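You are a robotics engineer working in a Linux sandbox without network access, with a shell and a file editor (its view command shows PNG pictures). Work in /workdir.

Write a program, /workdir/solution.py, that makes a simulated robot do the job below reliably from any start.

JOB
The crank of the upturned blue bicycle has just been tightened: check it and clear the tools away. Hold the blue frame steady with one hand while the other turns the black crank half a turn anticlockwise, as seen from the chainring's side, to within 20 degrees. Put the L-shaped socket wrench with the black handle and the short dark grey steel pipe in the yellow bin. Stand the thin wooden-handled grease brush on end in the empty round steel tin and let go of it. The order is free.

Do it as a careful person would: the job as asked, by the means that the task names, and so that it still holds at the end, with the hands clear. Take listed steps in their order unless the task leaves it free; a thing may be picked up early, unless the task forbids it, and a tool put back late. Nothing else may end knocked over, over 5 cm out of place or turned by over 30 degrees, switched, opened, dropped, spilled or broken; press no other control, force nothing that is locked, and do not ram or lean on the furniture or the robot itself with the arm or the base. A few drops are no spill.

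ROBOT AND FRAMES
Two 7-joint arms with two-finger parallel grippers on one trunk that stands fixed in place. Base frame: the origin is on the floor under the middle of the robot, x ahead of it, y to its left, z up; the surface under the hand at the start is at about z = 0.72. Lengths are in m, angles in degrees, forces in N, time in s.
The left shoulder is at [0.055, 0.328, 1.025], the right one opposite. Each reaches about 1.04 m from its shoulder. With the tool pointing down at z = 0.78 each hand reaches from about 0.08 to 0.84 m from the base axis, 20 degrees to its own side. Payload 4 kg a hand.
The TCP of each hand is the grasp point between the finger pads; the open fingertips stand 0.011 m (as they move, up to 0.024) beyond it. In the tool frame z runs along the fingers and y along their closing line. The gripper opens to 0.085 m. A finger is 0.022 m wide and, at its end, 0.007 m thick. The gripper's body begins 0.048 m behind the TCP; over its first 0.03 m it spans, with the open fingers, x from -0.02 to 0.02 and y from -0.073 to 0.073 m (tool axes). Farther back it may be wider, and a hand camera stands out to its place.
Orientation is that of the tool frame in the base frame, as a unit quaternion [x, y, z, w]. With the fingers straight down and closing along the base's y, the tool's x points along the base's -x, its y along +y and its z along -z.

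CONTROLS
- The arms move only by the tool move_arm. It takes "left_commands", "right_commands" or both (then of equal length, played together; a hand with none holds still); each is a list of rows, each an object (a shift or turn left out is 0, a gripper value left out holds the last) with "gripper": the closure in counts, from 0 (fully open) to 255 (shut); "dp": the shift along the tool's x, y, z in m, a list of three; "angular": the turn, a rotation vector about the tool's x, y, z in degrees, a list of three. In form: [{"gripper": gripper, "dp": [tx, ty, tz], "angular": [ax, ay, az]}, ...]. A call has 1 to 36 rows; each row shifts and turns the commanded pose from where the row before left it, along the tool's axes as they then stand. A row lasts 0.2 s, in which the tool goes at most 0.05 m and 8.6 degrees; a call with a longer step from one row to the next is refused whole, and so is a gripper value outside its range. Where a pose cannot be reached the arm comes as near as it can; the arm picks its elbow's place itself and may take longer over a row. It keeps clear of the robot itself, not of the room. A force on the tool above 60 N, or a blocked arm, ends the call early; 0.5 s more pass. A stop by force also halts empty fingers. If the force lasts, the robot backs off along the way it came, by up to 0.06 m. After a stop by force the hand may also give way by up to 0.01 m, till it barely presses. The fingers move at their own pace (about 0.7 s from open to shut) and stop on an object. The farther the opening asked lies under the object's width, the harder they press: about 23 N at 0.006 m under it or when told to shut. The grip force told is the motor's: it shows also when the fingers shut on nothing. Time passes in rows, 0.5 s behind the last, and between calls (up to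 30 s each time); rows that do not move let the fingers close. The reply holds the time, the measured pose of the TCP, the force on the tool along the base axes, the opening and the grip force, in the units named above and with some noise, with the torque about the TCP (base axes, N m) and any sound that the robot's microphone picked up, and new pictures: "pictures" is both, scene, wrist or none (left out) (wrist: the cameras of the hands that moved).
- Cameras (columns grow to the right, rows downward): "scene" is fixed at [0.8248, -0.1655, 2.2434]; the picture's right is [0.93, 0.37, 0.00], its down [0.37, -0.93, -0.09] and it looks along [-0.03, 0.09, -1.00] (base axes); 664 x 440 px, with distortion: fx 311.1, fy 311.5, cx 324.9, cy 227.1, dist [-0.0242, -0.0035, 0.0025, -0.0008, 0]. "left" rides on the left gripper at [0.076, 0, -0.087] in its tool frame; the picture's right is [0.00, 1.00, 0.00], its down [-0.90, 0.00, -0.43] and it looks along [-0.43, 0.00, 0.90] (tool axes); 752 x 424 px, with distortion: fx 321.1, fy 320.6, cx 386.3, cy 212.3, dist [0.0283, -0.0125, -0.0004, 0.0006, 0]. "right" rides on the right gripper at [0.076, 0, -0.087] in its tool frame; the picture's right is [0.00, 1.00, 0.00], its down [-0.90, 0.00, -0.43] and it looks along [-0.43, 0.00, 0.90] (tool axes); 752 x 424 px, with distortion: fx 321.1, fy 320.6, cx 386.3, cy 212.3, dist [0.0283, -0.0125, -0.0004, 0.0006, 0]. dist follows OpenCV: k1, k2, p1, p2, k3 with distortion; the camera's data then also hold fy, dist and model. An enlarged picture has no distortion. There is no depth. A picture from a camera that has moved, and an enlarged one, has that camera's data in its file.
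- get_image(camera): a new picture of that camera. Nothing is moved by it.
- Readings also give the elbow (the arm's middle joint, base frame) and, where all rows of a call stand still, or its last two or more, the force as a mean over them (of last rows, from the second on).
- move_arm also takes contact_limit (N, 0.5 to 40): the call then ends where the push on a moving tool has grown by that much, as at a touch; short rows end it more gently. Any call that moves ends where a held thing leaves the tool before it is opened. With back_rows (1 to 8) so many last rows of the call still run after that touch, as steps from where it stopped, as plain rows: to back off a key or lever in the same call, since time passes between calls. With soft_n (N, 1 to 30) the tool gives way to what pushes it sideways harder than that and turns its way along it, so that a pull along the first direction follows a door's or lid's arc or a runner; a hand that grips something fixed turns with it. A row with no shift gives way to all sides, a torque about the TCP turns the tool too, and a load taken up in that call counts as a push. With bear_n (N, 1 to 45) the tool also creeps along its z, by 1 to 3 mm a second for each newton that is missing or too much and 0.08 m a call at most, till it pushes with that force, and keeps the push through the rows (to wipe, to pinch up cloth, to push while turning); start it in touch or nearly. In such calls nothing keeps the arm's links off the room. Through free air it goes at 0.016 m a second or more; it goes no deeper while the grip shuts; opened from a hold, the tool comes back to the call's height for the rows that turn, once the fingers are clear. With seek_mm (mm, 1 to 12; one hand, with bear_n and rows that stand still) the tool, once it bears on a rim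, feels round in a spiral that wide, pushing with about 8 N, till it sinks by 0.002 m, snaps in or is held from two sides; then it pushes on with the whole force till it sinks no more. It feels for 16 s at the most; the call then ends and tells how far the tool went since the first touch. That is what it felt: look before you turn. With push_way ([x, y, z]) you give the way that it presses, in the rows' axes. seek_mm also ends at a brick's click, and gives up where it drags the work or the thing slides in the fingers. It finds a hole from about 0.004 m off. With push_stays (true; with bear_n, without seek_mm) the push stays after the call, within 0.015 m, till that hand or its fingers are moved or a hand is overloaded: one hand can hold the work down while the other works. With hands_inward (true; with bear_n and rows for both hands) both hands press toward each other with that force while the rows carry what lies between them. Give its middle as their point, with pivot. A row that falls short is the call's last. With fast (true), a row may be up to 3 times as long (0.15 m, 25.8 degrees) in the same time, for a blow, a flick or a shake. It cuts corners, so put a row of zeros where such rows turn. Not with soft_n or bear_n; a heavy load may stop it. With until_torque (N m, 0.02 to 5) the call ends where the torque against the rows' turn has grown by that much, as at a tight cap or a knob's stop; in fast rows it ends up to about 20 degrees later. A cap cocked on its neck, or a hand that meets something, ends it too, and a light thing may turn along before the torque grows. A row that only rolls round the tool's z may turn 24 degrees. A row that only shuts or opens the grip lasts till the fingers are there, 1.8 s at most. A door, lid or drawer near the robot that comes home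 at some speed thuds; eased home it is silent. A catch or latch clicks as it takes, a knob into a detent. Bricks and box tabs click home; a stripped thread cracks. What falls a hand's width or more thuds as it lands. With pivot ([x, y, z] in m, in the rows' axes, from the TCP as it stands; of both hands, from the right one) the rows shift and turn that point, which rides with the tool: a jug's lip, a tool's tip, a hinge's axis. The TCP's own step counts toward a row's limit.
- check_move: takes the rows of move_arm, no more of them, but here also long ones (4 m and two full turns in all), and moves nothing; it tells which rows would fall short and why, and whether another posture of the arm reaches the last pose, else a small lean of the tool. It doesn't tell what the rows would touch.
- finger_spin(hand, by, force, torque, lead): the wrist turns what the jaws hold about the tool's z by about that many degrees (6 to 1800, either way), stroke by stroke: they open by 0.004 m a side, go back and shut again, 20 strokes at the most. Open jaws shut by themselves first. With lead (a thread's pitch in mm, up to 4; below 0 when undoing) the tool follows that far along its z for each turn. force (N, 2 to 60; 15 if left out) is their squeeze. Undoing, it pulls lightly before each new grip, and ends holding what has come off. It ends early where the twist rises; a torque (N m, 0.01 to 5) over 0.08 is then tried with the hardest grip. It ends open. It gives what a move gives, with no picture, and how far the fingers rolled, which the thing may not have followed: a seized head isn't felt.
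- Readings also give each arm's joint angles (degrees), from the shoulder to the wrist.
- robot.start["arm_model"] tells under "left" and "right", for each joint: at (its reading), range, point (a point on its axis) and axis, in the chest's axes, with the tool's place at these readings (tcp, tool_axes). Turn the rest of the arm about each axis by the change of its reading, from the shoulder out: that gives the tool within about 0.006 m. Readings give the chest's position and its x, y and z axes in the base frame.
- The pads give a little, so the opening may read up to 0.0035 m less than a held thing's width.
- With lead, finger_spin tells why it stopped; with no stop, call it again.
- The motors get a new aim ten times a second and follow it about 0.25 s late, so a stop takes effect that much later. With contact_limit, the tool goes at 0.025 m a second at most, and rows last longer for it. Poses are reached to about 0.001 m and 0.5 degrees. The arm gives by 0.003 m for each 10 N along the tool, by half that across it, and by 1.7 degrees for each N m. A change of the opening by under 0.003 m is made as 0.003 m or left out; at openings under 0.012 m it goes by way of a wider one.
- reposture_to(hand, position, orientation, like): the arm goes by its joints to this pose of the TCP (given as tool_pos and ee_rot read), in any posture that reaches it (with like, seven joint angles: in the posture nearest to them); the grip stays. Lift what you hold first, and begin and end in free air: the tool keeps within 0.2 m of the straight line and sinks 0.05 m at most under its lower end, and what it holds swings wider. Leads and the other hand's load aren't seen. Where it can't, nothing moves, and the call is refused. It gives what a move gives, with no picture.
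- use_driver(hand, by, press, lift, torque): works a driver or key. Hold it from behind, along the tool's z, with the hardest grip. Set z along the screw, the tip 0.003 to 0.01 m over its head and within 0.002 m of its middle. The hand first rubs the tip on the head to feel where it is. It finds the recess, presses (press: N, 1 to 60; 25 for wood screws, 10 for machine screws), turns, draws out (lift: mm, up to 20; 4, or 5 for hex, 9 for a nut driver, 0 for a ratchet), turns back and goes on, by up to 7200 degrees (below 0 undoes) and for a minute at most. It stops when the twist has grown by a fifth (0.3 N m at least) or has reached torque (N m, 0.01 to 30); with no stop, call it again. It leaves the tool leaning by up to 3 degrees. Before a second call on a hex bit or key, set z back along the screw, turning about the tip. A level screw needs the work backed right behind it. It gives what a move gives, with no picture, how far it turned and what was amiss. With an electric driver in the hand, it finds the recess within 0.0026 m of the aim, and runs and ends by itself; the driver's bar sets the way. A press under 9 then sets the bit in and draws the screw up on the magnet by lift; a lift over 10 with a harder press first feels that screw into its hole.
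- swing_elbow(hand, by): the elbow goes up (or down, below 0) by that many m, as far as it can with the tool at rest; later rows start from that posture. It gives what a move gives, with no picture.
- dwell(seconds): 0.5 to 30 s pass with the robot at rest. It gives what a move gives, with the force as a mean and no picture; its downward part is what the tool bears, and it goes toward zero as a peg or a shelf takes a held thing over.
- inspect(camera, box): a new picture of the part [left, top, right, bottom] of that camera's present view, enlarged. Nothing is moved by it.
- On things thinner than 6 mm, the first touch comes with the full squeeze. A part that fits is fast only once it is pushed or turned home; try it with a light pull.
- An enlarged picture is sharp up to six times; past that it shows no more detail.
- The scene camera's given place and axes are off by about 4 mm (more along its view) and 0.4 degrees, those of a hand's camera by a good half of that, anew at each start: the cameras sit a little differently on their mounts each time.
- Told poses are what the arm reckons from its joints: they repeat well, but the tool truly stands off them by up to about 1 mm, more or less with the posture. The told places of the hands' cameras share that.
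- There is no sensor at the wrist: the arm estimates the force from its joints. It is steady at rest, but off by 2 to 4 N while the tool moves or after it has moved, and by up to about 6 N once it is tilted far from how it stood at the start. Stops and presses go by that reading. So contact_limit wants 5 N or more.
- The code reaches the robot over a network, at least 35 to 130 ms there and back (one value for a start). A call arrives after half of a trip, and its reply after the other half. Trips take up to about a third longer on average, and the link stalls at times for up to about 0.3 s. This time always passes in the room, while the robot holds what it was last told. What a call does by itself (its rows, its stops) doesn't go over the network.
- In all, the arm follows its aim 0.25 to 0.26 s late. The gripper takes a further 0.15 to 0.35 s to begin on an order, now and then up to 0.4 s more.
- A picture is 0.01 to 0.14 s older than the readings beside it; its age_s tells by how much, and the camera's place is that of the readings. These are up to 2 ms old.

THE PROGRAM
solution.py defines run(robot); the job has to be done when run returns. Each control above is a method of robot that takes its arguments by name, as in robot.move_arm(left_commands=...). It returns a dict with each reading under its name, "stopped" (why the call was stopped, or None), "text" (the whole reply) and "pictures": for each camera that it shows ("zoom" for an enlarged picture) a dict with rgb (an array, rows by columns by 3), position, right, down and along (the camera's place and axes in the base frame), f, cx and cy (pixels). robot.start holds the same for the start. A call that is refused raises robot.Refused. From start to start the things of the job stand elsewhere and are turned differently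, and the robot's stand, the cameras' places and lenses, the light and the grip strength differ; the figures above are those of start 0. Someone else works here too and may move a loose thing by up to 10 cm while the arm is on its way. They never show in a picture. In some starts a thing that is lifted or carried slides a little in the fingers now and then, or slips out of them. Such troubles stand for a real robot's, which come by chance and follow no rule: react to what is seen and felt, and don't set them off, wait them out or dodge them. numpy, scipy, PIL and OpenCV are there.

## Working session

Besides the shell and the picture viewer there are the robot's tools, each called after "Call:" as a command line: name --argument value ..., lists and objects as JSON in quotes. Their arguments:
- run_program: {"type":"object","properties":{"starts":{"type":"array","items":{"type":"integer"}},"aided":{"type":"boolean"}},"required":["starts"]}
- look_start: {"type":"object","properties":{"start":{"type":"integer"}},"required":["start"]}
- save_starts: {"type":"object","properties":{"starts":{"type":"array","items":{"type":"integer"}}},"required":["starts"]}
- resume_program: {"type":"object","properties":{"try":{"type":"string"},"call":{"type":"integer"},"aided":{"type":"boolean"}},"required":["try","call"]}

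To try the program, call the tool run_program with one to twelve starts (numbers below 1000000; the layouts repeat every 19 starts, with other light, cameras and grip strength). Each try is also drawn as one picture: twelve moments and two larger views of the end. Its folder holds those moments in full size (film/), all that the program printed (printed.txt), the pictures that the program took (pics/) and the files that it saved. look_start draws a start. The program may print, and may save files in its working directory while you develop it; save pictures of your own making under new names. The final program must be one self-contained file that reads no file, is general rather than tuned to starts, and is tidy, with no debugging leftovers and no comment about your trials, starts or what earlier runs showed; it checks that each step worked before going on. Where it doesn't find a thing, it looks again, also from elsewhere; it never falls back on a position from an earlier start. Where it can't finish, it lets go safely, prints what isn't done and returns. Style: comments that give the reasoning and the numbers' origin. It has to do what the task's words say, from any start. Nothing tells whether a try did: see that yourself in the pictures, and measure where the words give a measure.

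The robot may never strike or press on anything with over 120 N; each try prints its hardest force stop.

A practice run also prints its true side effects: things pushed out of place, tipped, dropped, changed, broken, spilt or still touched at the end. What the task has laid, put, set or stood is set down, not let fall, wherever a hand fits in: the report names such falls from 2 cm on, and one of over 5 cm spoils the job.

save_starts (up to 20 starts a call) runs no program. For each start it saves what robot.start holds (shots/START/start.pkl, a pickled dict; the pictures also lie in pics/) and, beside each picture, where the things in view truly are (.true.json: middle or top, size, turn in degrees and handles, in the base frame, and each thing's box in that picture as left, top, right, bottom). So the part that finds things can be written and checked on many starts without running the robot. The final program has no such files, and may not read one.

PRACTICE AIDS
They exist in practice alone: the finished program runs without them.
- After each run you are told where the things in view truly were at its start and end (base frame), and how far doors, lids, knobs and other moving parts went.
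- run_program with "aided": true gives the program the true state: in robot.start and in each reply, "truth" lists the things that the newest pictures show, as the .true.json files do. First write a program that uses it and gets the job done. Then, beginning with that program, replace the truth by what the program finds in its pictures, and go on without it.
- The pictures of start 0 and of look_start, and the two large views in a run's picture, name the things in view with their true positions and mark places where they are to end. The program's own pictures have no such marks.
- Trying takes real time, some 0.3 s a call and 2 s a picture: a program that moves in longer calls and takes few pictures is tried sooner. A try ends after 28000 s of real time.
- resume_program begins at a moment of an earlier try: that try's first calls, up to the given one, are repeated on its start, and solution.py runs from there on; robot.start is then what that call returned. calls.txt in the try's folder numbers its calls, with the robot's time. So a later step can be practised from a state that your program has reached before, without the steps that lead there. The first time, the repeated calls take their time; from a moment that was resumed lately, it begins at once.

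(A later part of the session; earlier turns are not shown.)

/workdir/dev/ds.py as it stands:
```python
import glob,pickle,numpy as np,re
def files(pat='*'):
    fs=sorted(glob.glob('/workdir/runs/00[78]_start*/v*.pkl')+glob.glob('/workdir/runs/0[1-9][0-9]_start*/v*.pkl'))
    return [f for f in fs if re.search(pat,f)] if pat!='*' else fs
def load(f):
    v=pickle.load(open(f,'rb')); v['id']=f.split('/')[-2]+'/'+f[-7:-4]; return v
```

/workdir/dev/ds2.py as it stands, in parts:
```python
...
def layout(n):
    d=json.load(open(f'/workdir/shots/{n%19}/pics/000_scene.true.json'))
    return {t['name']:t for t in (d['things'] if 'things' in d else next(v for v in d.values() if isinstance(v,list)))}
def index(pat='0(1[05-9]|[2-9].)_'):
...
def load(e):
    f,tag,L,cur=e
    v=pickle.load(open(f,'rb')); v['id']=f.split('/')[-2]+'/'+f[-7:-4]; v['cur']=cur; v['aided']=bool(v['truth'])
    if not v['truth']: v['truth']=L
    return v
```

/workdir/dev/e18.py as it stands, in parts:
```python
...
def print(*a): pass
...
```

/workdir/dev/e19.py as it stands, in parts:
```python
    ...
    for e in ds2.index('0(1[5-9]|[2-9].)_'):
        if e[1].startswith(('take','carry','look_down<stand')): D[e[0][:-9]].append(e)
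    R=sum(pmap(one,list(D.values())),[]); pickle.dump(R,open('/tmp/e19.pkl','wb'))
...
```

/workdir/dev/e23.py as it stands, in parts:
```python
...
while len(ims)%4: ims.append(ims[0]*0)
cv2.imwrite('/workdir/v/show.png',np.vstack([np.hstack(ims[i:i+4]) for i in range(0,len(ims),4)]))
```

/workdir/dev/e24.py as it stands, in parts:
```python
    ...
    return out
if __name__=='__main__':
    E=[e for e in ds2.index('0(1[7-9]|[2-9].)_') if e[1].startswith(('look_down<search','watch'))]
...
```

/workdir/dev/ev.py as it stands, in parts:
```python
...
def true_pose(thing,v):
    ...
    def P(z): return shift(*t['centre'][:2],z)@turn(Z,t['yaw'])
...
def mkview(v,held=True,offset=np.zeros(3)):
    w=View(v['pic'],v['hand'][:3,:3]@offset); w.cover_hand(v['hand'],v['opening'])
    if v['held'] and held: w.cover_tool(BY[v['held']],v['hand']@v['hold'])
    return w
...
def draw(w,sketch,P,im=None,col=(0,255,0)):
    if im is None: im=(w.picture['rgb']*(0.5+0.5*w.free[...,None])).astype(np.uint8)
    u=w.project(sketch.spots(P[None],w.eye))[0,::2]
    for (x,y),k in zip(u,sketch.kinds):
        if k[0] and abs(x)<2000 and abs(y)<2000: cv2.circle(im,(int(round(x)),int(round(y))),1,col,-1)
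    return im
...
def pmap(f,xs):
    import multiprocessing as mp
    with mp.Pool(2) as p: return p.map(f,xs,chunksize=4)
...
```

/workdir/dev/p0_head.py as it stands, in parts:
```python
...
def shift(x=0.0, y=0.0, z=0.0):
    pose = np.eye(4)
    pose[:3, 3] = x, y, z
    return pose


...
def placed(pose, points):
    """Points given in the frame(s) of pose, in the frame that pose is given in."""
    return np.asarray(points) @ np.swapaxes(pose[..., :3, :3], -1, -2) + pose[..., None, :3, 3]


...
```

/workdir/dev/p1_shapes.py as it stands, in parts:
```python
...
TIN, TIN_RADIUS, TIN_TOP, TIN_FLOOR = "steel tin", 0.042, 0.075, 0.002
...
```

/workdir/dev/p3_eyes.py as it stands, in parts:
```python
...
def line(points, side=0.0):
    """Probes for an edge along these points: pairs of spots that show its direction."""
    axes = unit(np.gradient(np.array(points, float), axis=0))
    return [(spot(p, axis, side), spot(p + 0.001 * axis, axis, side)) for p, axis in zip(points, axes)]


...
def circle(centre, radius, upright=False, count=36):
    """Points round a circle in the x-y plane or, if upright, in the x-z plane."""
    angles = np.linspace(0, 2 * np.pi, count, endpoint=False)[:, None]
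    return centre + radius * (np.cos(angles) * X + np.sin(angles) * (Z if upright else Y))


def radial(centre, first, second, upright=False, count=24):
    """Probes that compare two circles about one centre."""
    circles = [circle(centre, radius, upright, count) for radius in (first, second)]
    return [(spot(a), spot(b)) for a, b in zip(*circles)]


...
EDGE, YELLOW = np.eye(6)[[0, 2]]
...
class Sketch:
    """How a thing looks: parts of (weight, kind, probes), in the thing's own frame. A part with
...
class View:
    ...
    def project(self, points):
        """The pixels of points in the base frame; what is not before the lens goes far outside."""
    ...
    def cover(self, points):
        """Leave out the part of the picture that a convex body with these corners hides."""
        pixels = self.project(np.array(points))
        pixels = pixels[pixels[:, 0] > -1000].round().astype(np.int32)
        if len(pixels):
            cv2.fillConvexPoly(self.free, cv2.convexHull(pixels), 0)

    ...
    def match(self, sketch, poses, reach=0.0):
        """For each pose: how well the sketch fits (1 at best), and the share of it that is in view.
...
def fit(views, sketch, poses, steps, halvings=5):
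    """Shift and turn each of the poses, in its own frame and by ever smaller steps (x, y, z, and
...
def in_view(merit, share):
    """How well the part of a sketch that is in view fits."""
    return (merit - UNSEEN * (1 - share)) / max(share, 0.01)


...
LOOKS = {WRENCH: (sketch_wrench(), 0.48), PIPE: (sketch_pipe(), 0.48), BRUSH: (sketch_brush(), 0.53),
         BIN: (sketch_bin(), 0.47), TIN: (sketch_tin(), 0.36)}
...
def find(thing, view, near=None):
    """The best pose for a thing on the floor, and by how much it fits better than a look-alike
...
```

```bash
cd /workdir; grep -n "refused" runs/022_start1000/log.txt | wc -l; for r in 019_start28 019_start34 018_start12; do grep -c refused runs/$r/log.txt; done;  sed -n '/view 15/,/view 21/p' runs/022_start1002/log.txt | cut -c1-200; grep -B3 -A3 refused runs/022_start1000/log.txt | cut -c1-150 | head -70
```

```text
4
2
2
4
  view 15 watch<take cpu 22
  find steel pipe | [0.7963, -0.1842] 22 0.69 1.00 | [0.7963, -0.1842] 22 0.69 1.00
   #87 t=236 move r n=3 cl [0.7864, -0.188, 0.7897] q 10 67 0 40 -2 63 13 F [-2.2, 1.1, 0.4] o 0.0377 0.1 
  view 16 watch<take cpu 23
  find steel pipe | [0.7967, -0.1847] 23 0.71 0.92 | [0.7968, -0.1848] 23 0.71 0.92
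   #89 t=237 move r n=1 cl [0.787, -0.1892, 0.7905] q 10 67 0 40 -2 63 13 F [-2.5, 1.7, 0.1] o 0.0377 0.1 
   #90 t=240 move r n=2 cl [0.7944, -0.1862, 0.7528] q 10 71 0 38 -2 62 13 F [-3.3, 1.0, 2.2] o 0.0377 0.1 stopped in row 2 (right hand): the force on the tool changed by as much as was asked; the com
Looking again: the fingers met something beside the steel pipe.
   #91 t=242 move r n=8 [0.7562, -0.1943, 0.9034] q 10 56 -1 44 -2 70 13 F [-1.2, 3.1, -1.9] o 0.0377 0.1 
   #92 t=243 move r n=2 [0.7562, -0.1943, 0.9035] q 10 56 -1 44 -2 70 13 F [-1.2, 3.1, -1.9] o 0.0377 0.1 
   #93 t=244 move r n=1 [0.7562, -0.1943, 0.9035] q 10 56 -1 44 -2 70 13 F [-1.2, 3.1, -1.9] o 0.0852 0.1 
   #94 t=245 move r n=1 [0.756, -0.1946, 0.9444] q 10 54 -1 39 -2 76 13 F [-2.3, 0.4, 1.6] o 0.0852 0.1 
   #95 t=248 move r n=5 [0.678, -0.1961, 1.1002] q 16 26 4 67 1 61 -8 F [-1.8, 1.3, 1.1] o 0.0852 0.0 
  view 17 look_down<search cpu 24
  find steel pipe | [0.7963, -0.1828] 23 0.73 1.00 | [0.7963, -0.1828] 22 0.73 1.00
  plan steel pipe place_in_bin right 1.83 [[0.951, -0.0, 0.309], [0.0, 0.0, 0.015]]
   #97 t=251 move r n=1 [0.678, -0.1963, 1.1001] q 16 26 4 67 1 61 -8 F [-1.8, 1.3, 1.1] o 0.0377 0.0 
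   #98 t=253 move r n=5 [0.7634, -0.1967, 0.9445] q 8 49 -3 53 -2 61 14 F [-2.6, 0.7, 0.7] o 0.0377 0.0 
   #99 t=254 move r n=1 [0.7638, -0.1964, 0.9078] q 7 50 -3 58 -2 55 15 F [-0.5, 0.6, 0.8] o 0.0377 0.0 
   #100 t=256 move r n=2 [0.7627, -0.1965, 0.9038] q 8 50 -3 58 -2 55 15 F [-1.5, 1.4, -0.7] o 0.0377 0.1 
  view 18 watch<take cpu 25
  find steel pipe | [0.7964, -0.1842] 23 0.70 1.00 | [0.7964, -0.1844] 23 0.70 1.00
   #102 t=262 move r n=3 cl [0.779, -0.1914, 0.7886] q 8 60 -3 59 -2 43 15 F [-1.4, 0.8, 1.0] o 0.0377 0.0 
  view 19 watch<take cpu 26
  find steel pipe | [0.7967, -0.1846] 23 0.79 0.92 | [0.7966, -0.1846] 23 0.78 0.92
   #104 t=263 move r n=1 cl [0.7788, -0.1915, 0.7887] q 8 60 -3 59 -2 43 15 F [-1.4, 0.7, 0.8] o 0.0377 0.0 
   #105 t=265 move r n=2 cl [0.792, -0.1861, 0.7453] q 8 66 -3 55 -2 42 15 F [-1.2, 2.9, 1.7] o 0.0372 0.0 
   #106 t=267 move r n=1 [0.7922, -0.1867, 0.7464] q 8 65 -3 55 -2 42 15 F [-2.5, 1.5, 2.9] o 0.0247 35.4 
   #107 t=268 move r n=4 [0.7914, -0.1862, 0.7857] q 8 62 -3 55 -2 46 15 F [-3.7, 2.6, -4.2] o 0.0247 35.6 
  view 20 take<clear_away cpu 26
  hold steel pipe 0.0 0.53 0.53
   #109 t=269 move r n=4 [0.7913, -0.1864, 0.904] q 8 55 -3 47 -2 60 14 F [-2.0, 2.4, -3.7] o 0.0247 35.9 
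   #110 t=270 move r n=1 [0.7917, -0.1865, 0.9266] q 8 55 -3 44 -2 64 14 F [-2.2, 3.6, -3.2] o 0.0247 35.7 
   #111 t=271 move r n=2 [0.7923, -0.1864, 0.9286] q 8 54 -3 44 -2 64 14 F [-1.9, 3.6, -3.4] o 0.0247 35.7 
   #112 t=275 move r n=18 [0.4116, 0.1712, 0.9288] q 27 46 -28 72 -11 58 26 F [-4.0, 0.3, -3.3] o 0.0247 35.5 
   #113 t=276 move r n=2 [0.4115, 0.1711, 0.9291] q 26 46 -28 72 -11 58 26 F [-4.5, 0.9, -3.6] o 0.0247 36.2 
   #114 t=277 move r n=1 [0.4116, 0.1709, 0.9047] q 26 48 -28 74 -11 55 28 F [-3.3, 1.0, -3.9] o 0.0247 35.9 
  view 21 carry<lay_in_bin cpu 27
   #6 t=28 repo r n=0 [0.4715, -0.2827, 1.2301] q -24 -6 3 99 -50 74 63 F [-0.3, 3.6, 1.1] o 0.0851 0.1 
   #7 t=32 repo r n=0 [0.5702, -0.2289, 1.3305] q -16 -13 -15 112 -91 19 91 F [-1.0, 7.6, 1.2] o 0.0851 0.0 
  view 2 find_bike<turn_crank cpu 1
   #refused reposture_to it found no way there; nothing moved
   #9 t=38 move r n=7 [0.8017, -0.1202, 1.2514] q -13 39 -22 83 -119 50 141 F [0.5, 7.1, 2.3] o 0.0851 0.0 
  view 3 read_crank<turn_crank cpu 4
   #11 t=44 repo r n=0 [0.7888, -0.0648, 1.255] q 30 29 28 62 -47 38 39 F [-0.7, 7.6, 1.5] o 0.0851 0.0 
   #refused reposture_to it found no way there; nothing moved
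   #12 t=47 move r n=6 [0.7786, -0.0098, 1.2565] q 27 33 -10 88 -36 -45 36 F [-0.5, 6.2, -0.5] o 0.0851 0.1 
  view 4 read_crank<turn_crank cpu 4
  crank 26.0 180.0 [1.01  0.029 1.283] -81.1
--
   #34 t=108 move l n=1 [0.9661, 0.2867, 1.1267] q 8 52 -2 67 -33 -34 -92 F [-0.1, 0.1, 4.4] o 0.0851 0.0 
   #35 t=109 move l n=6 [0.7497, 0.2557, 1.1306] q 12 32 -7 113 -32 -60 -99 F [3.0, 0.5, 2.5] o 0.0851 0.0 
   #36 t=110 move l n=2 [0.7502, 0.2554, 1.1305] q 12 32 -7 112 -32 -60 -99 F [2.3, 0.4, 2.6] o 0.0851 0.1 
   #refused reposture_to it found no way there; nothing moved
   #refused reposture_to it found no way there; nothing moved
   #37 t=114 move r n=10 [0.8005, -0.1171, 1.2505] q -35 68 -88 82 53 -8 15 F [-0.2, 5.3, 0.5] o 0.0848 0.0 
  view 5 read_crank<turn_crank cpu 5
   #39 t=117 repo r n=0 [0.788, -0.0627, 1.2547] q -25 63 -77 91 20 -38 38 F [0.3, 6.2, 2.1] o 0.0848 0.0 
```

```bash
cd /workdir/dev; cat > e25.py <<'E'
import pickle,numpy as np
R=pickle.load(open('/tmp/e24.pkl','rb'))
for th in sorted({r[2] for r in R}):
    print('==',th)
    for lo,hi in ((0,0.22),(0.22,0.36),(0.36,0.6),(0.6,2)):
        T=sorted([(round(r[3][0],2),round(r[3][1],2),r[0][2:]) for r in R if r[2]==th and r[3] and lo<=r[3][2]<hi and r[3][1]>0.75])
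        F=sorted([(round(r[4][0],2),round(r[4][1],2),r[0][2:],r[4][3]) for r in R if r[2]==th and r[4] and lo<=r[4][2]<hi],reverse=True)
        print(' d',lo,hi,'T',len(T),T[:3],'med',T and T[len(T)//2][0]); print('      F',len(F),F[:4])
E
python3 e25.py
```

```text
== grease brush
 d 0 0.22 T 38 [(0.09, 0.76, '9_start34/028'), (0.09, 0.81, '8_start18/022'), (0.1, 0.79, '8_start17/029')] med 0.74
      F 66 [(0.79, 0.91, '8_start17/029', [0.4, -0.04]), (0.78, 0.91, '8_start18/025', [0.3, 0.03]), (0.77, 0.92, '7_start9/025', [0.53, -0.11]), (0.77, 0.91, '2_start1002/028', [0.3, -0.29])]
 d 0.22 0.36 T 56 [(0.06, 0.81, '9_start34/027'), (0.06, 0.87, '2_start1000/025'), (0.06, 0.91, '8_start17/028')] med 0.74
      F 117 [(0.77, 1.0, '8_start17/028', [0.4, -0.04]), (0.77, 1.0, '2_start1002/026', [0.3, -0.3]), (0.76, 1.0, '8_start18/024', [0.3, 0.03]), (0.75, 1.0, '2_start1000/025', [0.33, -0.08])]
 d 0.36 0.6 T 107 [(-0.0, 1.0, '9_start34/023'), (0.02, 1.0, '8_start17/027'), (0.03, 1.0, '2_start1000/024')] med 0.7
      F 276 [(0.77, 1.0, '2_start1000/024', [0.33, -0.08]), (0.75, 1.0, '8_start17/027', [0.4, -0.04]), (0.73, 1.0, '7_start9/023', [0.53, -0.11]), (0.71, 1.0, '2_start1002/025', [0.3, -0.29])]
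 d 0.6 2 T 72 [(0.54, 0.85, '9_start38/020'), (0.56, 0.85, '9_start38/026'), (0.59, 1.0, '9_start38/007')] med 0.7
      F 61 [(0.52, 1.0, '9_start28/008', [0.37, 0.33]), (0.5, 1.0, '8_start18/008', [0.38, 0.16]), (0.47, 1.0, '2_start1002/008', [0.37, 0.07]), (0.47, 1.0, '1_start88/025', [0.54, 0.18])]
== socket wrench
 d 0 0.22 T 35 [(0.59, 1.0, '2_start1003/020'), (0.62, 1.0, '9_start54/011'), (0.64, 0.96, '1_start76/017')] med 0.76
      F 29 [(0.38, 0.4, '7_start5/011', [0.72, -0.15]), (0.38, 0.38, '2_start1004/011', [0.77, -0.25]), (0.38, 0.31, '8_start18/011', [0.84, -0.15]), (0.38, 0.26, '9_start36/011', [0.72, -0.14])]
 d 0.22 0.36 T 36 [(0.5, 1.0, '2_start1003/018'), (0.6, 1.0, '2_start1003/019'), (0.65, 1.0, '9_start54/010')] med 0.75
      F 20 [(0.4, 0.78, '7_start2/010', [0.81, -0.23]), (0.39, 0.8, '2_start1002/010', [0.81, -0.18]), (0.39, 0.75, '8_start18/010', [0.8, -0.18]), (0.38, 0.75, '8_start16/010', [0.8, -0.23])]
 d 0.36 0.6 T 39 [(0.43, 1.0, '2_start1003/010'), (0.48, 1.0, '1_start76/010'), (0.5, 1.0, '2_start1003/009')] med 0.71
      F 94 [(0.43, 0.93, '7_start6/009', [0.72, -0.51]), (0.43, 0.9, '8_start18/009', [0.72, -0.47]), (0.43, 0.89, '1_start81/009', [0.72, -0.46]), (0.43, 0.86, '8_start17/009', [0.72, -0.47])]
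 d 0.6 2 T 0 [] med []
      F 65 [(0.44, 0.93, '8_start11/007', [0.18, 0.34]), (0.41, 0.9, '9_start54/007', [0.17, 0.35]), (0.41, 0.9, '8_start16/007', [0.17, 0.34]), (0.41, 0.37, '1_start76/010', [0.57, -0.3])]
== steel pipe
 d 0 0.22 T 35 [(0.55, 0.92, '9_start61/017'), (0.57, 0.94, '9_start54/017'), (0.61, 0.94, '2_start1001/017')] med 0.67
      F 30 [(0.4, 0.64, '1_start67/011', [0.75, -0.21]), (0.4, 0.28, '7_start4/016', [0.8, -0.17]), (0.4, 0.19, '8_start13/016', [0.8, -0.18]), (0.39, 0.73, '1_start76/017', [0.75, -0.16])]
 d 0.22 0.36 T 69 [(0.54, 1.0, '9_start54/016'), (0.56, 0.77, '9_start61/010'), (0.56, 0.79, '2_start1003/019')] med 0.69
      F 83 [(0.46, 0.67, '8_start17/016', [0.63, -0.27]), (0.46, 0.65, '7_start4/015', [0.63, -0.27]), (0.45, 0.73, '7_start2/016', [0.63, -0.32]), (0.45, 0.68, '8_start18/016', [0.63, -0.27])]
 d 0.36 0.6 T 39 [(0.44, 1.0, '2_start1003/009'), (0.48, 1.0, '2_start1003/026'), (0.52, 0.82, '2_start1003/017')] med 0.66
      F 169 [(0.46, 1.0, '9_start34/014', [0.17, 0.37]), (0.46, 0.6, '1_start88/031', [0.37, 0.52]), (0.46, 0.56, '7_start8/010', [0.8, -0.21]), (0.45, 0.72, '7_start5/010', [0.71, -0.46])]
 d 0.6 2 T 0 [] med []
      F 74 [(0.5, 0.87, '8_start11/007', [0.17, 0.35]), (0.46, 0.48, '7_start5/009', [0.48, 0.31]), (0.45, 0.83, '9_start54/007', [0.18, 0.36]), (0.45, 0.59, '7_start8/020', [0.67, -0.31])]
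== steel tin
 d 0 0.22 T 0 [] med []
      F 102 [(0.32, 0.19, '2_start1005/017', [0.76, -0.25]), (0.32, 0.17, '9_start54/017', [0.75, -0.31]), (0.32, 0.16, '7_start6/024', [0.36, -0.38]), (0.32, 0.07, '2_start1002/024', [0.5, -0.34])]
 d 0.22 0.36 T 4 [(0.47, 1.0, '1_start88/059'), (0.49, 1.0, '9_start54/027'), (0.57, 1.0, '1_start88/039')] med 0.57
      F 168 [(0.42, 1.0, '8_start17/016', [0.84, -0.28]), (0.4, 1.0, '1_start67/022', [0.84, -0.33]), (0.38, 1.0, '8_start17/010', [0.84, -0.27]), (0.37, 1.0, '9_start38/021', [0.84, -0.28])]
 d 0.36 0.6 T 86 [(0.4, 0.81, '9_start28/023'), (0.41, 0.81, '1_start88/053'), (0.41, 0.82, '7_start6/008')] med 0.54
      F 211 [(0.49, 1.0, '2_start1002/017', [0.82, -0.29]), (0.45, 1.0, '2_start1003/017', [0.85, -0.32]), (0.42, 1.0, '2_start1003/034', [0.85, -0.32]), (0.36, 1.0, '8_start17/009', [0.83, -0.28])]
 d 0.6 2 T 19 [(0.46, 0.94, '1_start81/025'), (0.47, 0.79, '1_start76/044'), (0.47, 1.0, '1_start67/037')] med 0.55
      F 72 [(0.21, 0.69, '9_start41/008', [0.25, -0.58]), (0.2, 0.82, '1_start88/024', [0.25, 0.56]), (0.2, 0.8, '9_start61/015', [0.21, 0.67]), (0.2, 0.75, '9_start54/020', [0.28, -0.18])]
```

```bash
cd /workdir/dev; cat > e26.py <<'E'
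from ev import *
import ds2
print_=print
find.__globals__['print']=lambda *a:None
R=pickle.load(open('/tmp/e24.pkl','rb'))
F=sorted([(r[4][0],r[0]) for r in R if r[2]=='steel tin' and r[4]],reverse=True)[:8]
T=sorted([(r[3][0],r[0]) for r in R if r[2]=='steel tin' and r[3] and r[3][1]>0.95])[:8]
I={e[0].split('/')[-2]+'/'+e[0][-7:-4]:e for e in ds2.index()}
sk=LOOKS[TIN][0]; ims=[]
for k,(m,i) in enumerate(F+T):
    v=ds2.load(I[i]); w=mkview(v,True,v['offset']); Tp=true_pose(TIN,v)
    if k<8:
        w.cover(placed(Tp,np.vstack([circle(0*Z,0.046),circle(TIN_TOP*Z,0.046)]))); find.dbg=[]; find(TIN,w,None); P=find.dbg[0][0]
    else: P=fit([w],sk,[Tp],np.array((0.002,0.002,0,0,0,0)),4)[0]
    w.match(sk,P[None]); mk=w.marks[0]; sn=w.seen[0]
    print_(i,round(m,2),[round(float((mk*sn)[sk.part==k].sum()/max(sn[sk.part==k].sum(),1e-6)),2) for k in range(sk.part.max()+1)])
    im=draw(w,sk,P,np.ascontiguousarray(v['pic']['rgb']).copy())
    c=w.project((P[:3,3]+0.04*Z)[None,None])[0,0]; x0=int(np.clip(c[0]-75,0,752-150)); y0=int(np.clip(c[1]-75,0,424-150))
    ims.append(cv2.resize(np.ascontiguousarray(im[y0:y0+150,x0:x0+150,::-1]),None,fx=2.4,fy=2.4,interpolation=cv2.INTER_CUBIC))
cv2.imwrite('/workdir/v/show.png',np.vstack([np.hstack(ims[i:i+4]) for i in range(0,len(ims),4)]))
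E
python3 e26.py
```

```text
022_start1002/017 0.49 [0.78, 0.06, 0.0]
022_start1003/017 0.45 [0.56, 0.28, 0.0]
022_start1003/034 0.42 [0.53, 0.26, 0.0]
018_start17/016 0.42 [0.68, 0.03, 0.0]
021_start67/022 0.4 [0.65, 0.03, 0.01]
018_start17/010 0.38 [0.64, -0.02, 0.01]
021_start88/034 0.37 [0.59, 0.04, 0.0]
022_start1000/016 0.37 [0.64, 0.0, 0.04]
017_start9/021 0.45 [0.57, 0.29, 0.0]
017_start6/009 0.46 [0.7, 0.12, 0.0]
021_start67/037 0.47 [0.58, 0.29, 0.0]
021_start88/052 0.47 [0.52, 0.39, 0.0]
021_start88/058 0.47 [0.42, 0.54, 0.0]
021_start88/059 0.47 [0.62, 0.25, 0.0]
017_start2/008 0.48 [0.64, 0.24, 0.0]
019_start36/008 0.48 [0.52, 0.42, 0.0]
```

View /workdir/v/show.png

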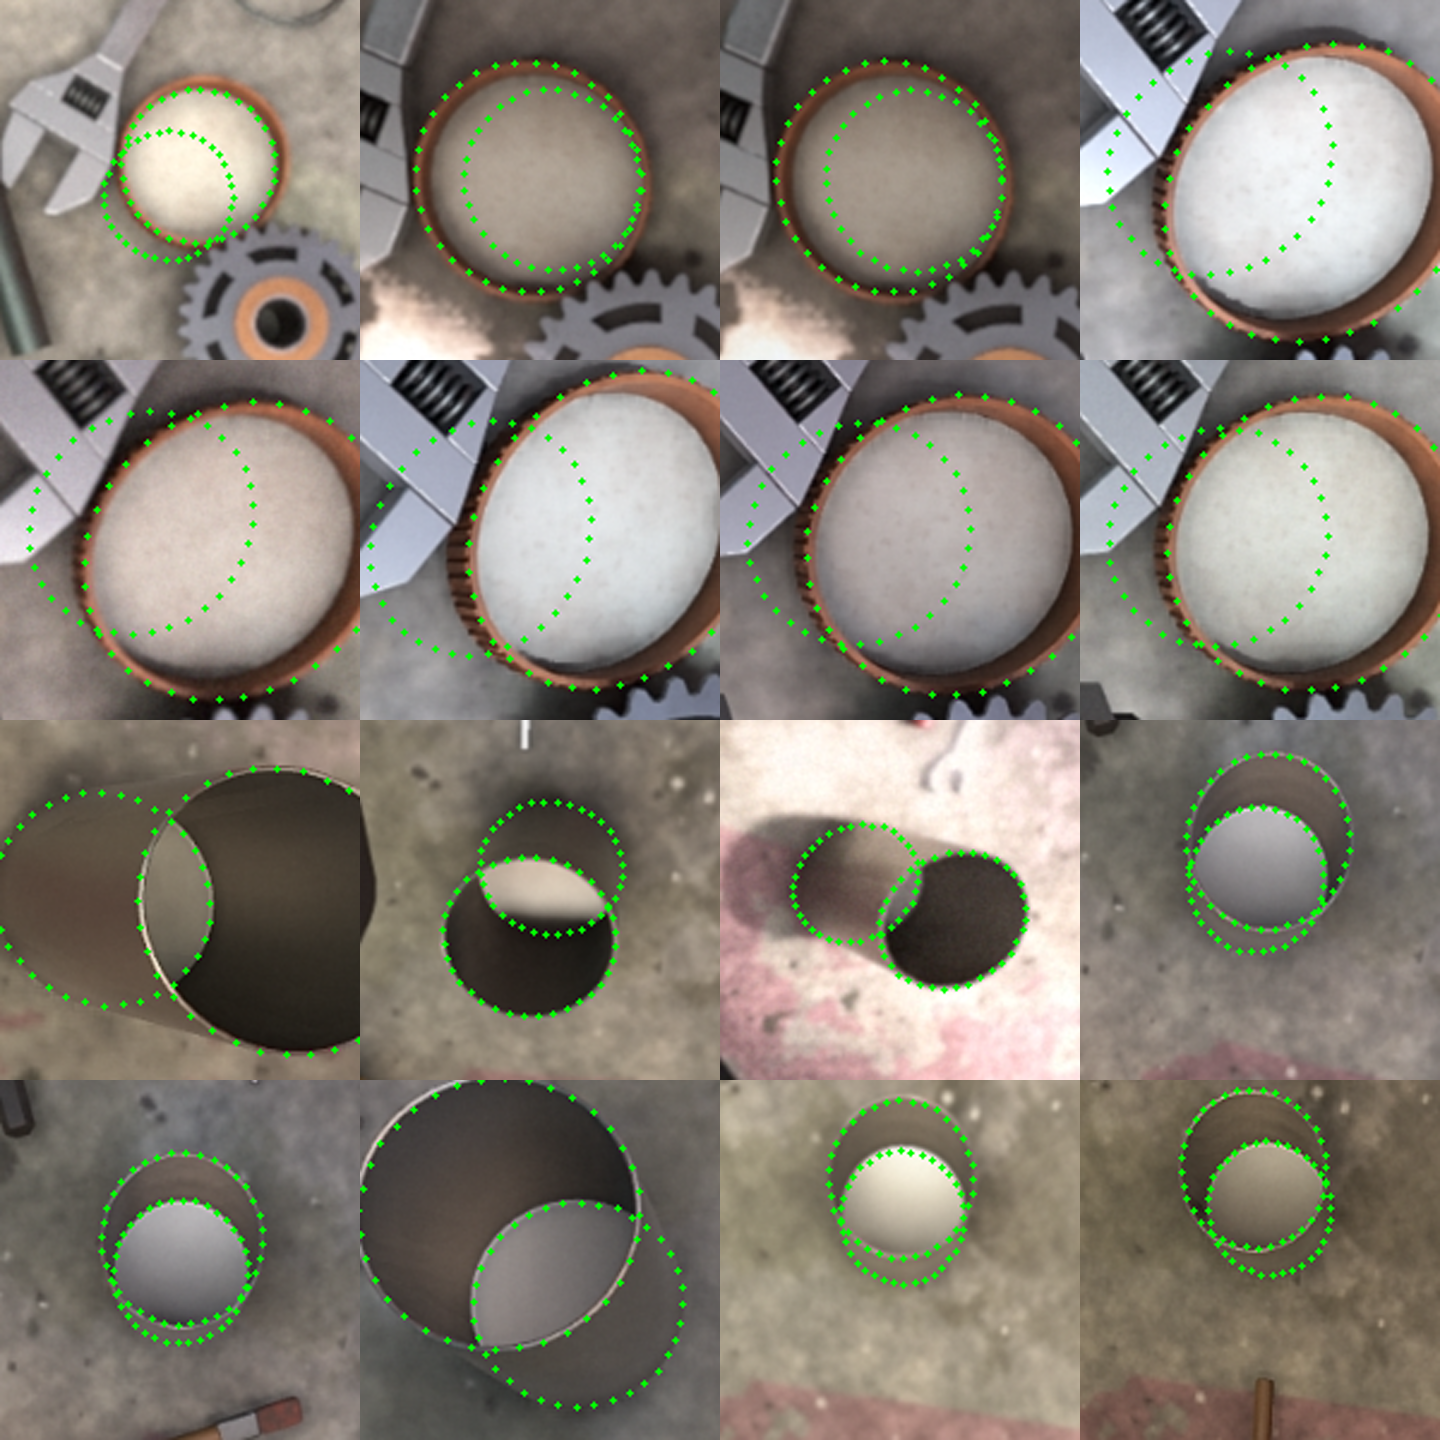

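```bash
cd /workdir; python3 - <<'E'
import pickle,cv2,numpy as np,re
ims=[]
for s in range(1000,1006):
    r=f'022_start{s}'
    n=[int(l.split()[1]) for l in open(f'runs/{r}/log.txt') if 'tin_has_stayed' in l][0]
    d=pickle.load(open(f'runs/{r}/v{n:03d}.pkl','rb')); ims.append(np.ascontiguousarray(d['pic']['rgb'][...,::-1])); print(s,n,d['side'])
cv2.imwrite('v/show.png',np.vstack([np.hstack(ims[i:i+2]) for i in (0,2,4)]))
E
```

```text
1000 34 left
1001 30 left
1002 32 left
1003 149 right
1004 27 right
1005 32 left
```

View /workdir/v/show.png

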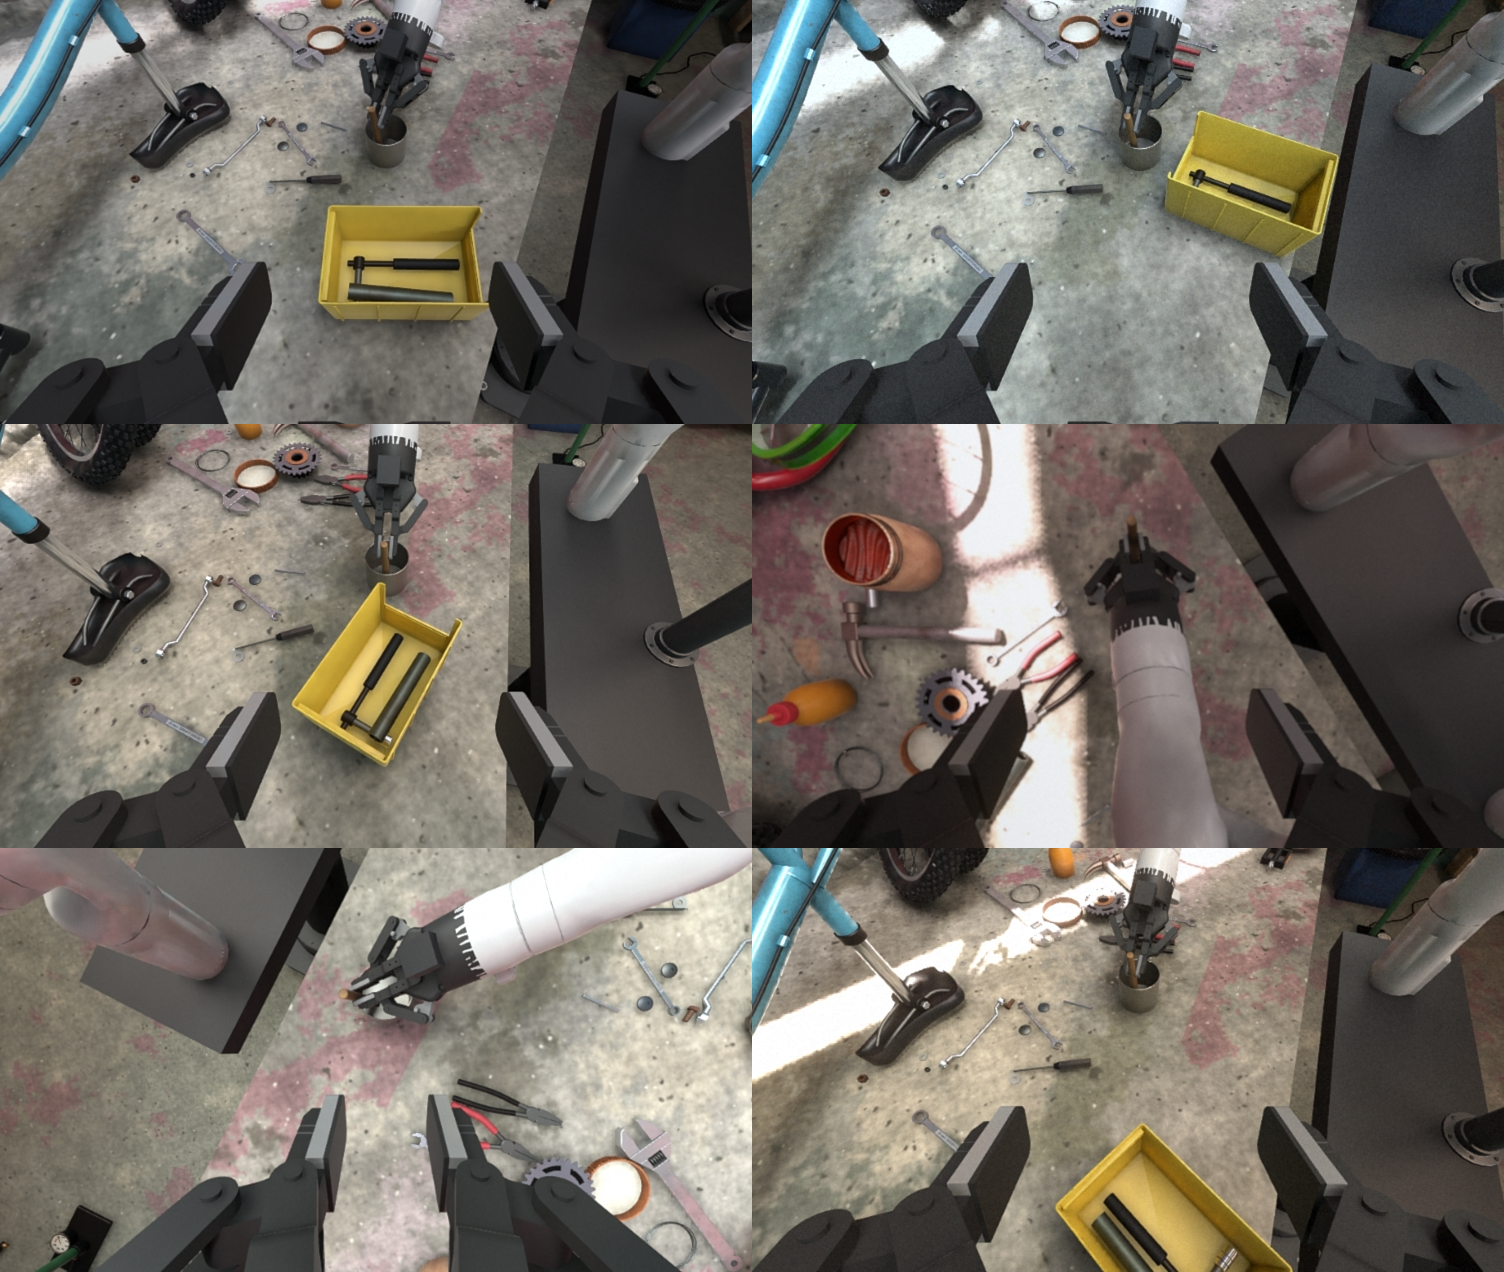

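View /workdir/runs/022_start1004/film.png

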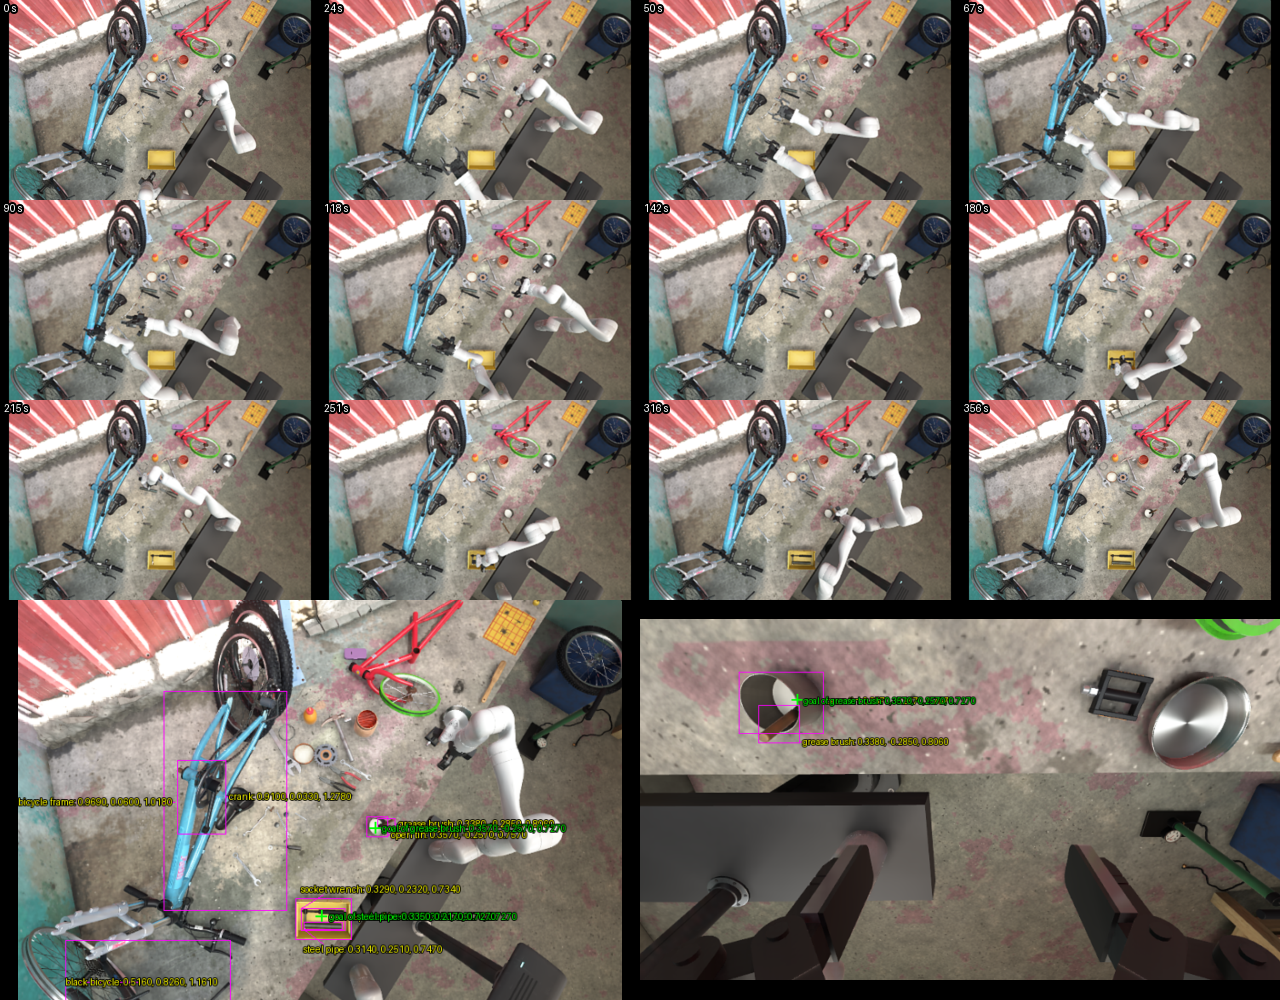

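```bash
cd /workdir/dev; python3 - <<'E'
import ds2
for n in range(19):
    L=ds2.layout(n); print(n,[(k[:10],[round(x,2) for x in L[k]['centre'][:2]]) for k in ('open tin','spares bin','grease brush') if k in L])
L=ds2.layout(16)
for k,t in L.items(): print(k,t.get('centre'),t.get('size'),t.get('yaw'))
E
```

```text
0 [('open tin', [0.41, -0.39]), ('spares bin', [0.36, 0.4]), ('grease bru', [0.52, -0.04])]
1 [('open tin', [0.3, -0.31]), ('spares bin', [0.45, 0.43]), ('grease bru', [0.5, -0.09])]
2 [('open tin', [0.56, -0.17]), ('spares bin', [0.38, 0.34]), ('grease bru', [0.34, -0.02])]
3 [('open tin', [0.43, -0.35]), ('spares bin', [0.33, 0.26]), ('grease bru', [0.39, 0.02])]
4 [('open tin', [0.42, -0.21]), ('spares bin', [0.38, 0.35]), ('grease bru', [0.46, 0.01])]
5 [('open tin', [0.43, -0.34]), ('spares bin', [0.35, 0.37]), ('grease bru', [0.34, -0.08])]
6 [('open tin', [0.57, -0.12]), ('spares bin', [0.32, 0.04]), ('grease bru', [0.29, -0.38])]
7 [('open tin', [0.28, -0.19]), ('spares bin', [0.41, 0.31]), ('grease bru', [0.39, -0.09])]
8 [('open tin', [0.45, -0.03]), ('spares bin', [0.54, 0.38]), ('grease bru', [0.38, -0.24])]
9 [('open tin', [0.44, -0.42]), ('spares bin', [0.48, 0.37]), ('grease bru', [0.48, -0.19])]
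10 [('open tin', [0.43, -0.42]), ('spares bin', [0.34, 0.38]), ('grease bru', [0.34, -0.22])]
11 [('open tin', [0.33, -0.2]), ('spares bin', [0.3, 0.16]), ('grease bru', [0.52, 0.05])]
12 [('open tin', [0.59, -0.08]), ('spares bin', [0.45, 0.16]), ('grease bru', [0.39, -0.06])]
13 [('open tin', [0.56, -0.03]), ('spares bin', [0.35, 0.0]), ('grease bru', [0.37, -0.25])]
14 [('open tin', [0.47, -0.07]), ('spares bin', [0.44, 0.16]), ('grease bru', [0.38, -0.25])]
15 [('open tin', [0.38, -0.36]), ('spares bin', [0.41, 0.33]), ('grease bru', [0.47, -0.05])]
16 [('open tin', [0.36, -0.26]), ('spares bin', [0.34, 0.22]), ('grease bru', [0.32, -0.14])]
17 [('open tin', [0.56, -0.11]), ('spares bin', [0.37, 0.31]), ('grease bru', [0.37, -0.13])]
18 [('open tin', [0.53, -0.14]), ('spares bin', [0.31, 0.25]), ('grease bru', [0.37, 0.03])]
bicycle frame [0.969, 0.06, 1.018] [0.9, 0.258, 0.596] -90.0
crank [0.914, 0.011, 1.289] None None
socket wrench [0.753, -0.172, 0.73] [0.195, 0.021, 0.09] -168.0
spares bin [0.335, 0.217, 0.782] [0.15, 0.235, 0.125] -56.0
steel pipe [0.797, -0.234, 0.732] [0.17, 0.025, 0.025] -157.0
grease brush [0.321, -0.144, 0.727] [0.167, 0.017, 0.014] -24.0
open tin [0.357, -0.257, 0.757] [0.084, 0.084, 0.075] 38.0
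```

```bash
cd /workdir/dev; cat > e27.py <<'E'
from ev import *
import ds2
print_=print
find.__globals__['print']=lambda *a:None
R=pickle.load(open('/tmp/e24.pkl','rb'))
I={e[0].split('/')[-2]+'/'+e[0][-7:-4]:e for e in ds2.index()}
F=[i for m,i in sorted([(r[4][0],r[0]) for r in R if r[2]=='steel tin' and r[4] and r[4][1]>0.7],reverse=True)[:30]]
T=[r[0] for r in R if r[2]=='steel tin' and r[3] and r[3][1]>0.75]+[i for i,e in I.items() if e[1].startswith(('look_down<stand','look_down<<gen','tin_has')) and i[:3]>='017' and not i.startswith(('022_start1003/149','022_start1004/027'))]
def mk(w,k,radii):
    red=np.array((0,0,0,k,-k,0))
    return Sketch((3, EDGE, line(circle(TIN_TOP * Z, TIN_RADIUS - 0.001))),(2, EDGE, line(circle(TIN_FLOOR * Z, TIN_RADIUS - 0.0015))),
      (-w, red, [p for r in radii for p in radial(TIN_TOP*Z,r,0.02)]))
V={'old':LOOKS[TIN][0],'a':mk(2,2,(0.04,0.043)),'b':mk(3,2,(0.04,0.043)),'c':mk(3,2,(0.041,)),'d':mk(4,1.5,(0.04,0.043))}
def one(a):
    kind,i=a
    v=ds2.load(I[i]); w=mkview(v,True,v['offset']); Tp=true_pose(TIN,v); out={}
    if kind=='F': w.cover(placed(Tp,np.vstack([circle(0*Z,0.046),circle(TIN_TOP*Z,0.046)])))
    for n,sk in V.items():
        if kind=='F':
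            LOOKS[TIN]=(sk,0.36); find.dbg=[]; find(TIN,w,None); out[n]=float(find.dbg[0][1]) if find.dbg and find.dbg[0][2]>0.7 else 0
        else:
            P,m,s=fit([w],sk,[Tp@shift(y=a) for a in (0,-.004,.004)],np.array((0.002,0.002,0,0,0,0)),4); out[n]=float(in_view(m,s)) if s>0.7 else 9
    return kind,i,I[i][1],out
if __name__=='__main__':
    O=pmap(one,[('F',i) for i in F]+[('T',i) for i in T])
    for n in V:
        print_(n,'F',sorted([round(o[3][n],2) for o in O if o[0]=='F'],reverse=True)[:6])
        for tag in sorted({o[2] for o in O if o[0]=='T'}):
            g=sorted([(round(o[3][n],2),o[1][2:]) for o in O if o[0]=='T' and o[2]==tag]); print_('    ',tag,len(g),g[:3],g[len(g)//2][0])
E
time python3 e27.py
```

```text
old F [0.49, 0.45, 0.42, 0.42, 0.4, 0.38]
     look_down<<genexpr> 92 [(0.36, '1_start81/044'), (0.4, '0_start81/061'), (0.4, '9_start36/030')] 0.47
     look_down<search 101 [(0.44, '7_start6/008'), (0.46, '7_start6/009'), (0.47, '1_start67/037')] 0.55
     look_down<stand_in_tin 50 [(0.42, '9_start34/030'), (0.46, '7_start7/026'), (0.48, '0_start76/060')] 0.67
     tin_has_stayed<stand_in_tin 4 [(0.36, '2_start1002/032'), (0.4, '2_start1001/030'), (0.4, '2_start1005/032')] 0.4
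     watch<take 8 [(0.43, '1_start88/053'), (0.43, '9_start28/023'), (0.44, '9_start28/022')] 0.47
a F [0.36, 0.31, 0.3, 0.27, 0, 0]
     look_down<<genexpr> 92 [(0.34, '1_start81/044'), (0.38, '0_start81/061'), (0.39, '7_start7/028')] 0.46
     look_down<search 101 [(0.42, '7_start6/008'), (0.46, '1_start67/037'), (0.46, '1_start81/025')] 0.52
     look_down<stand_in_tin 50 [(9, '0_start67/034'), (9, '0_start67/048'), (9, '0_start76/054')] 9
     tin_has_stayed<stand_in_tin 4 [(0.32, '2_start1002/032'), (0.39, '2_start1001/030'), (0.4, '2_start1005/032')] 0.4
     watch<take 8 [(0.41, '9_start28/023'), (0.43, '1_start88/053'), (0.43, '9_start28/022')] 0.46
b F [0.3, 0.3, 0, 0, 0, 0]
     look_down<<genexpr> 92 [(0.33, '1_start81/044'), (0.37, '0_start81/061'), (0.37, '7_start7/028')] 0.45
     look_down<search 101 [(0.41, '7_start6/008'), (0.44, '7_start2/008'), (0.45, '1_start81/025')] 0.51
     look_down<stand_in_tin 50 [(9, '0_start67/034'), (9, '0_start67/048'), (9, '0_start76/054')] 9
     tin_has_stayed<stand_in_tin 4 [(0.31, '2_start1002/032'), (0.39, '2_start1001/030'), (0.4, '2_start1005/032')] 0.4
     watch<take 8 [(0.4, '9_start28/023'), (0.42, '9_start28/022'), (0.43, '1_start88/053')] 0.44
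c F [0.32, 0.3, 0, 0, 0, 0]
     look_down<<genexpr> 92 [(0.34, '1_start81/044'), (0.37, '7_start7/028'), (0.37, '8_start15/027')] 0.45
     look_down<search 101 [(0.41, '7_start6/008'), (0.44, '7_start2/008'), (0.45, '1_start81/025')] 0.52
     look_down<stand_in_tin 50 [(9, '0_start67/034'), (9, '0_start67/048'), (9, '0_start76/054')] 9
     tin_has_stayed<stand_in_tin 4 [(0.31, '2_start1002/032'), (0.38, '2_start1001/030'), (0.4, '2_start1005/032')] 0.4
     watch<take 8 [(0.4, '9_start28/023'), (0.42, '7_start9/021'), (0.42, '9_start28/022')] 0.46
d F [0.3, 0.3, 0, 0, 0, 0]
     look_down<<genexpr> 92 [(0.33, '1_start81/044'), (0.36, '8_start15/027'), (0.37, '0_start81/061')] 0.45
     look_down<search 101 [(0.42, '7_start6/008'), (0.44, '1_start81/025'), (0.44, '7_start2/008')] 0.51
     look_down<stand_in_tin 50 [(9, '0_start67/034'), (9, '0_start67/048'), (9, '0_start76/054')] 9
     tin_has_stayed<stand_in_tin 4 [(0.3, '2_start1002/032'), (0.39, '2_start1001/030'), (0.4, '2_start1005/032')] 0.4
     watch<take 8 [(0.41, '9_start28/023'), (0.43, '7_start9/021'), (0.43, '9_start28/022')] 0.44
real	0m19.090s
user	0m34.692s
sys	0m2.592s
```

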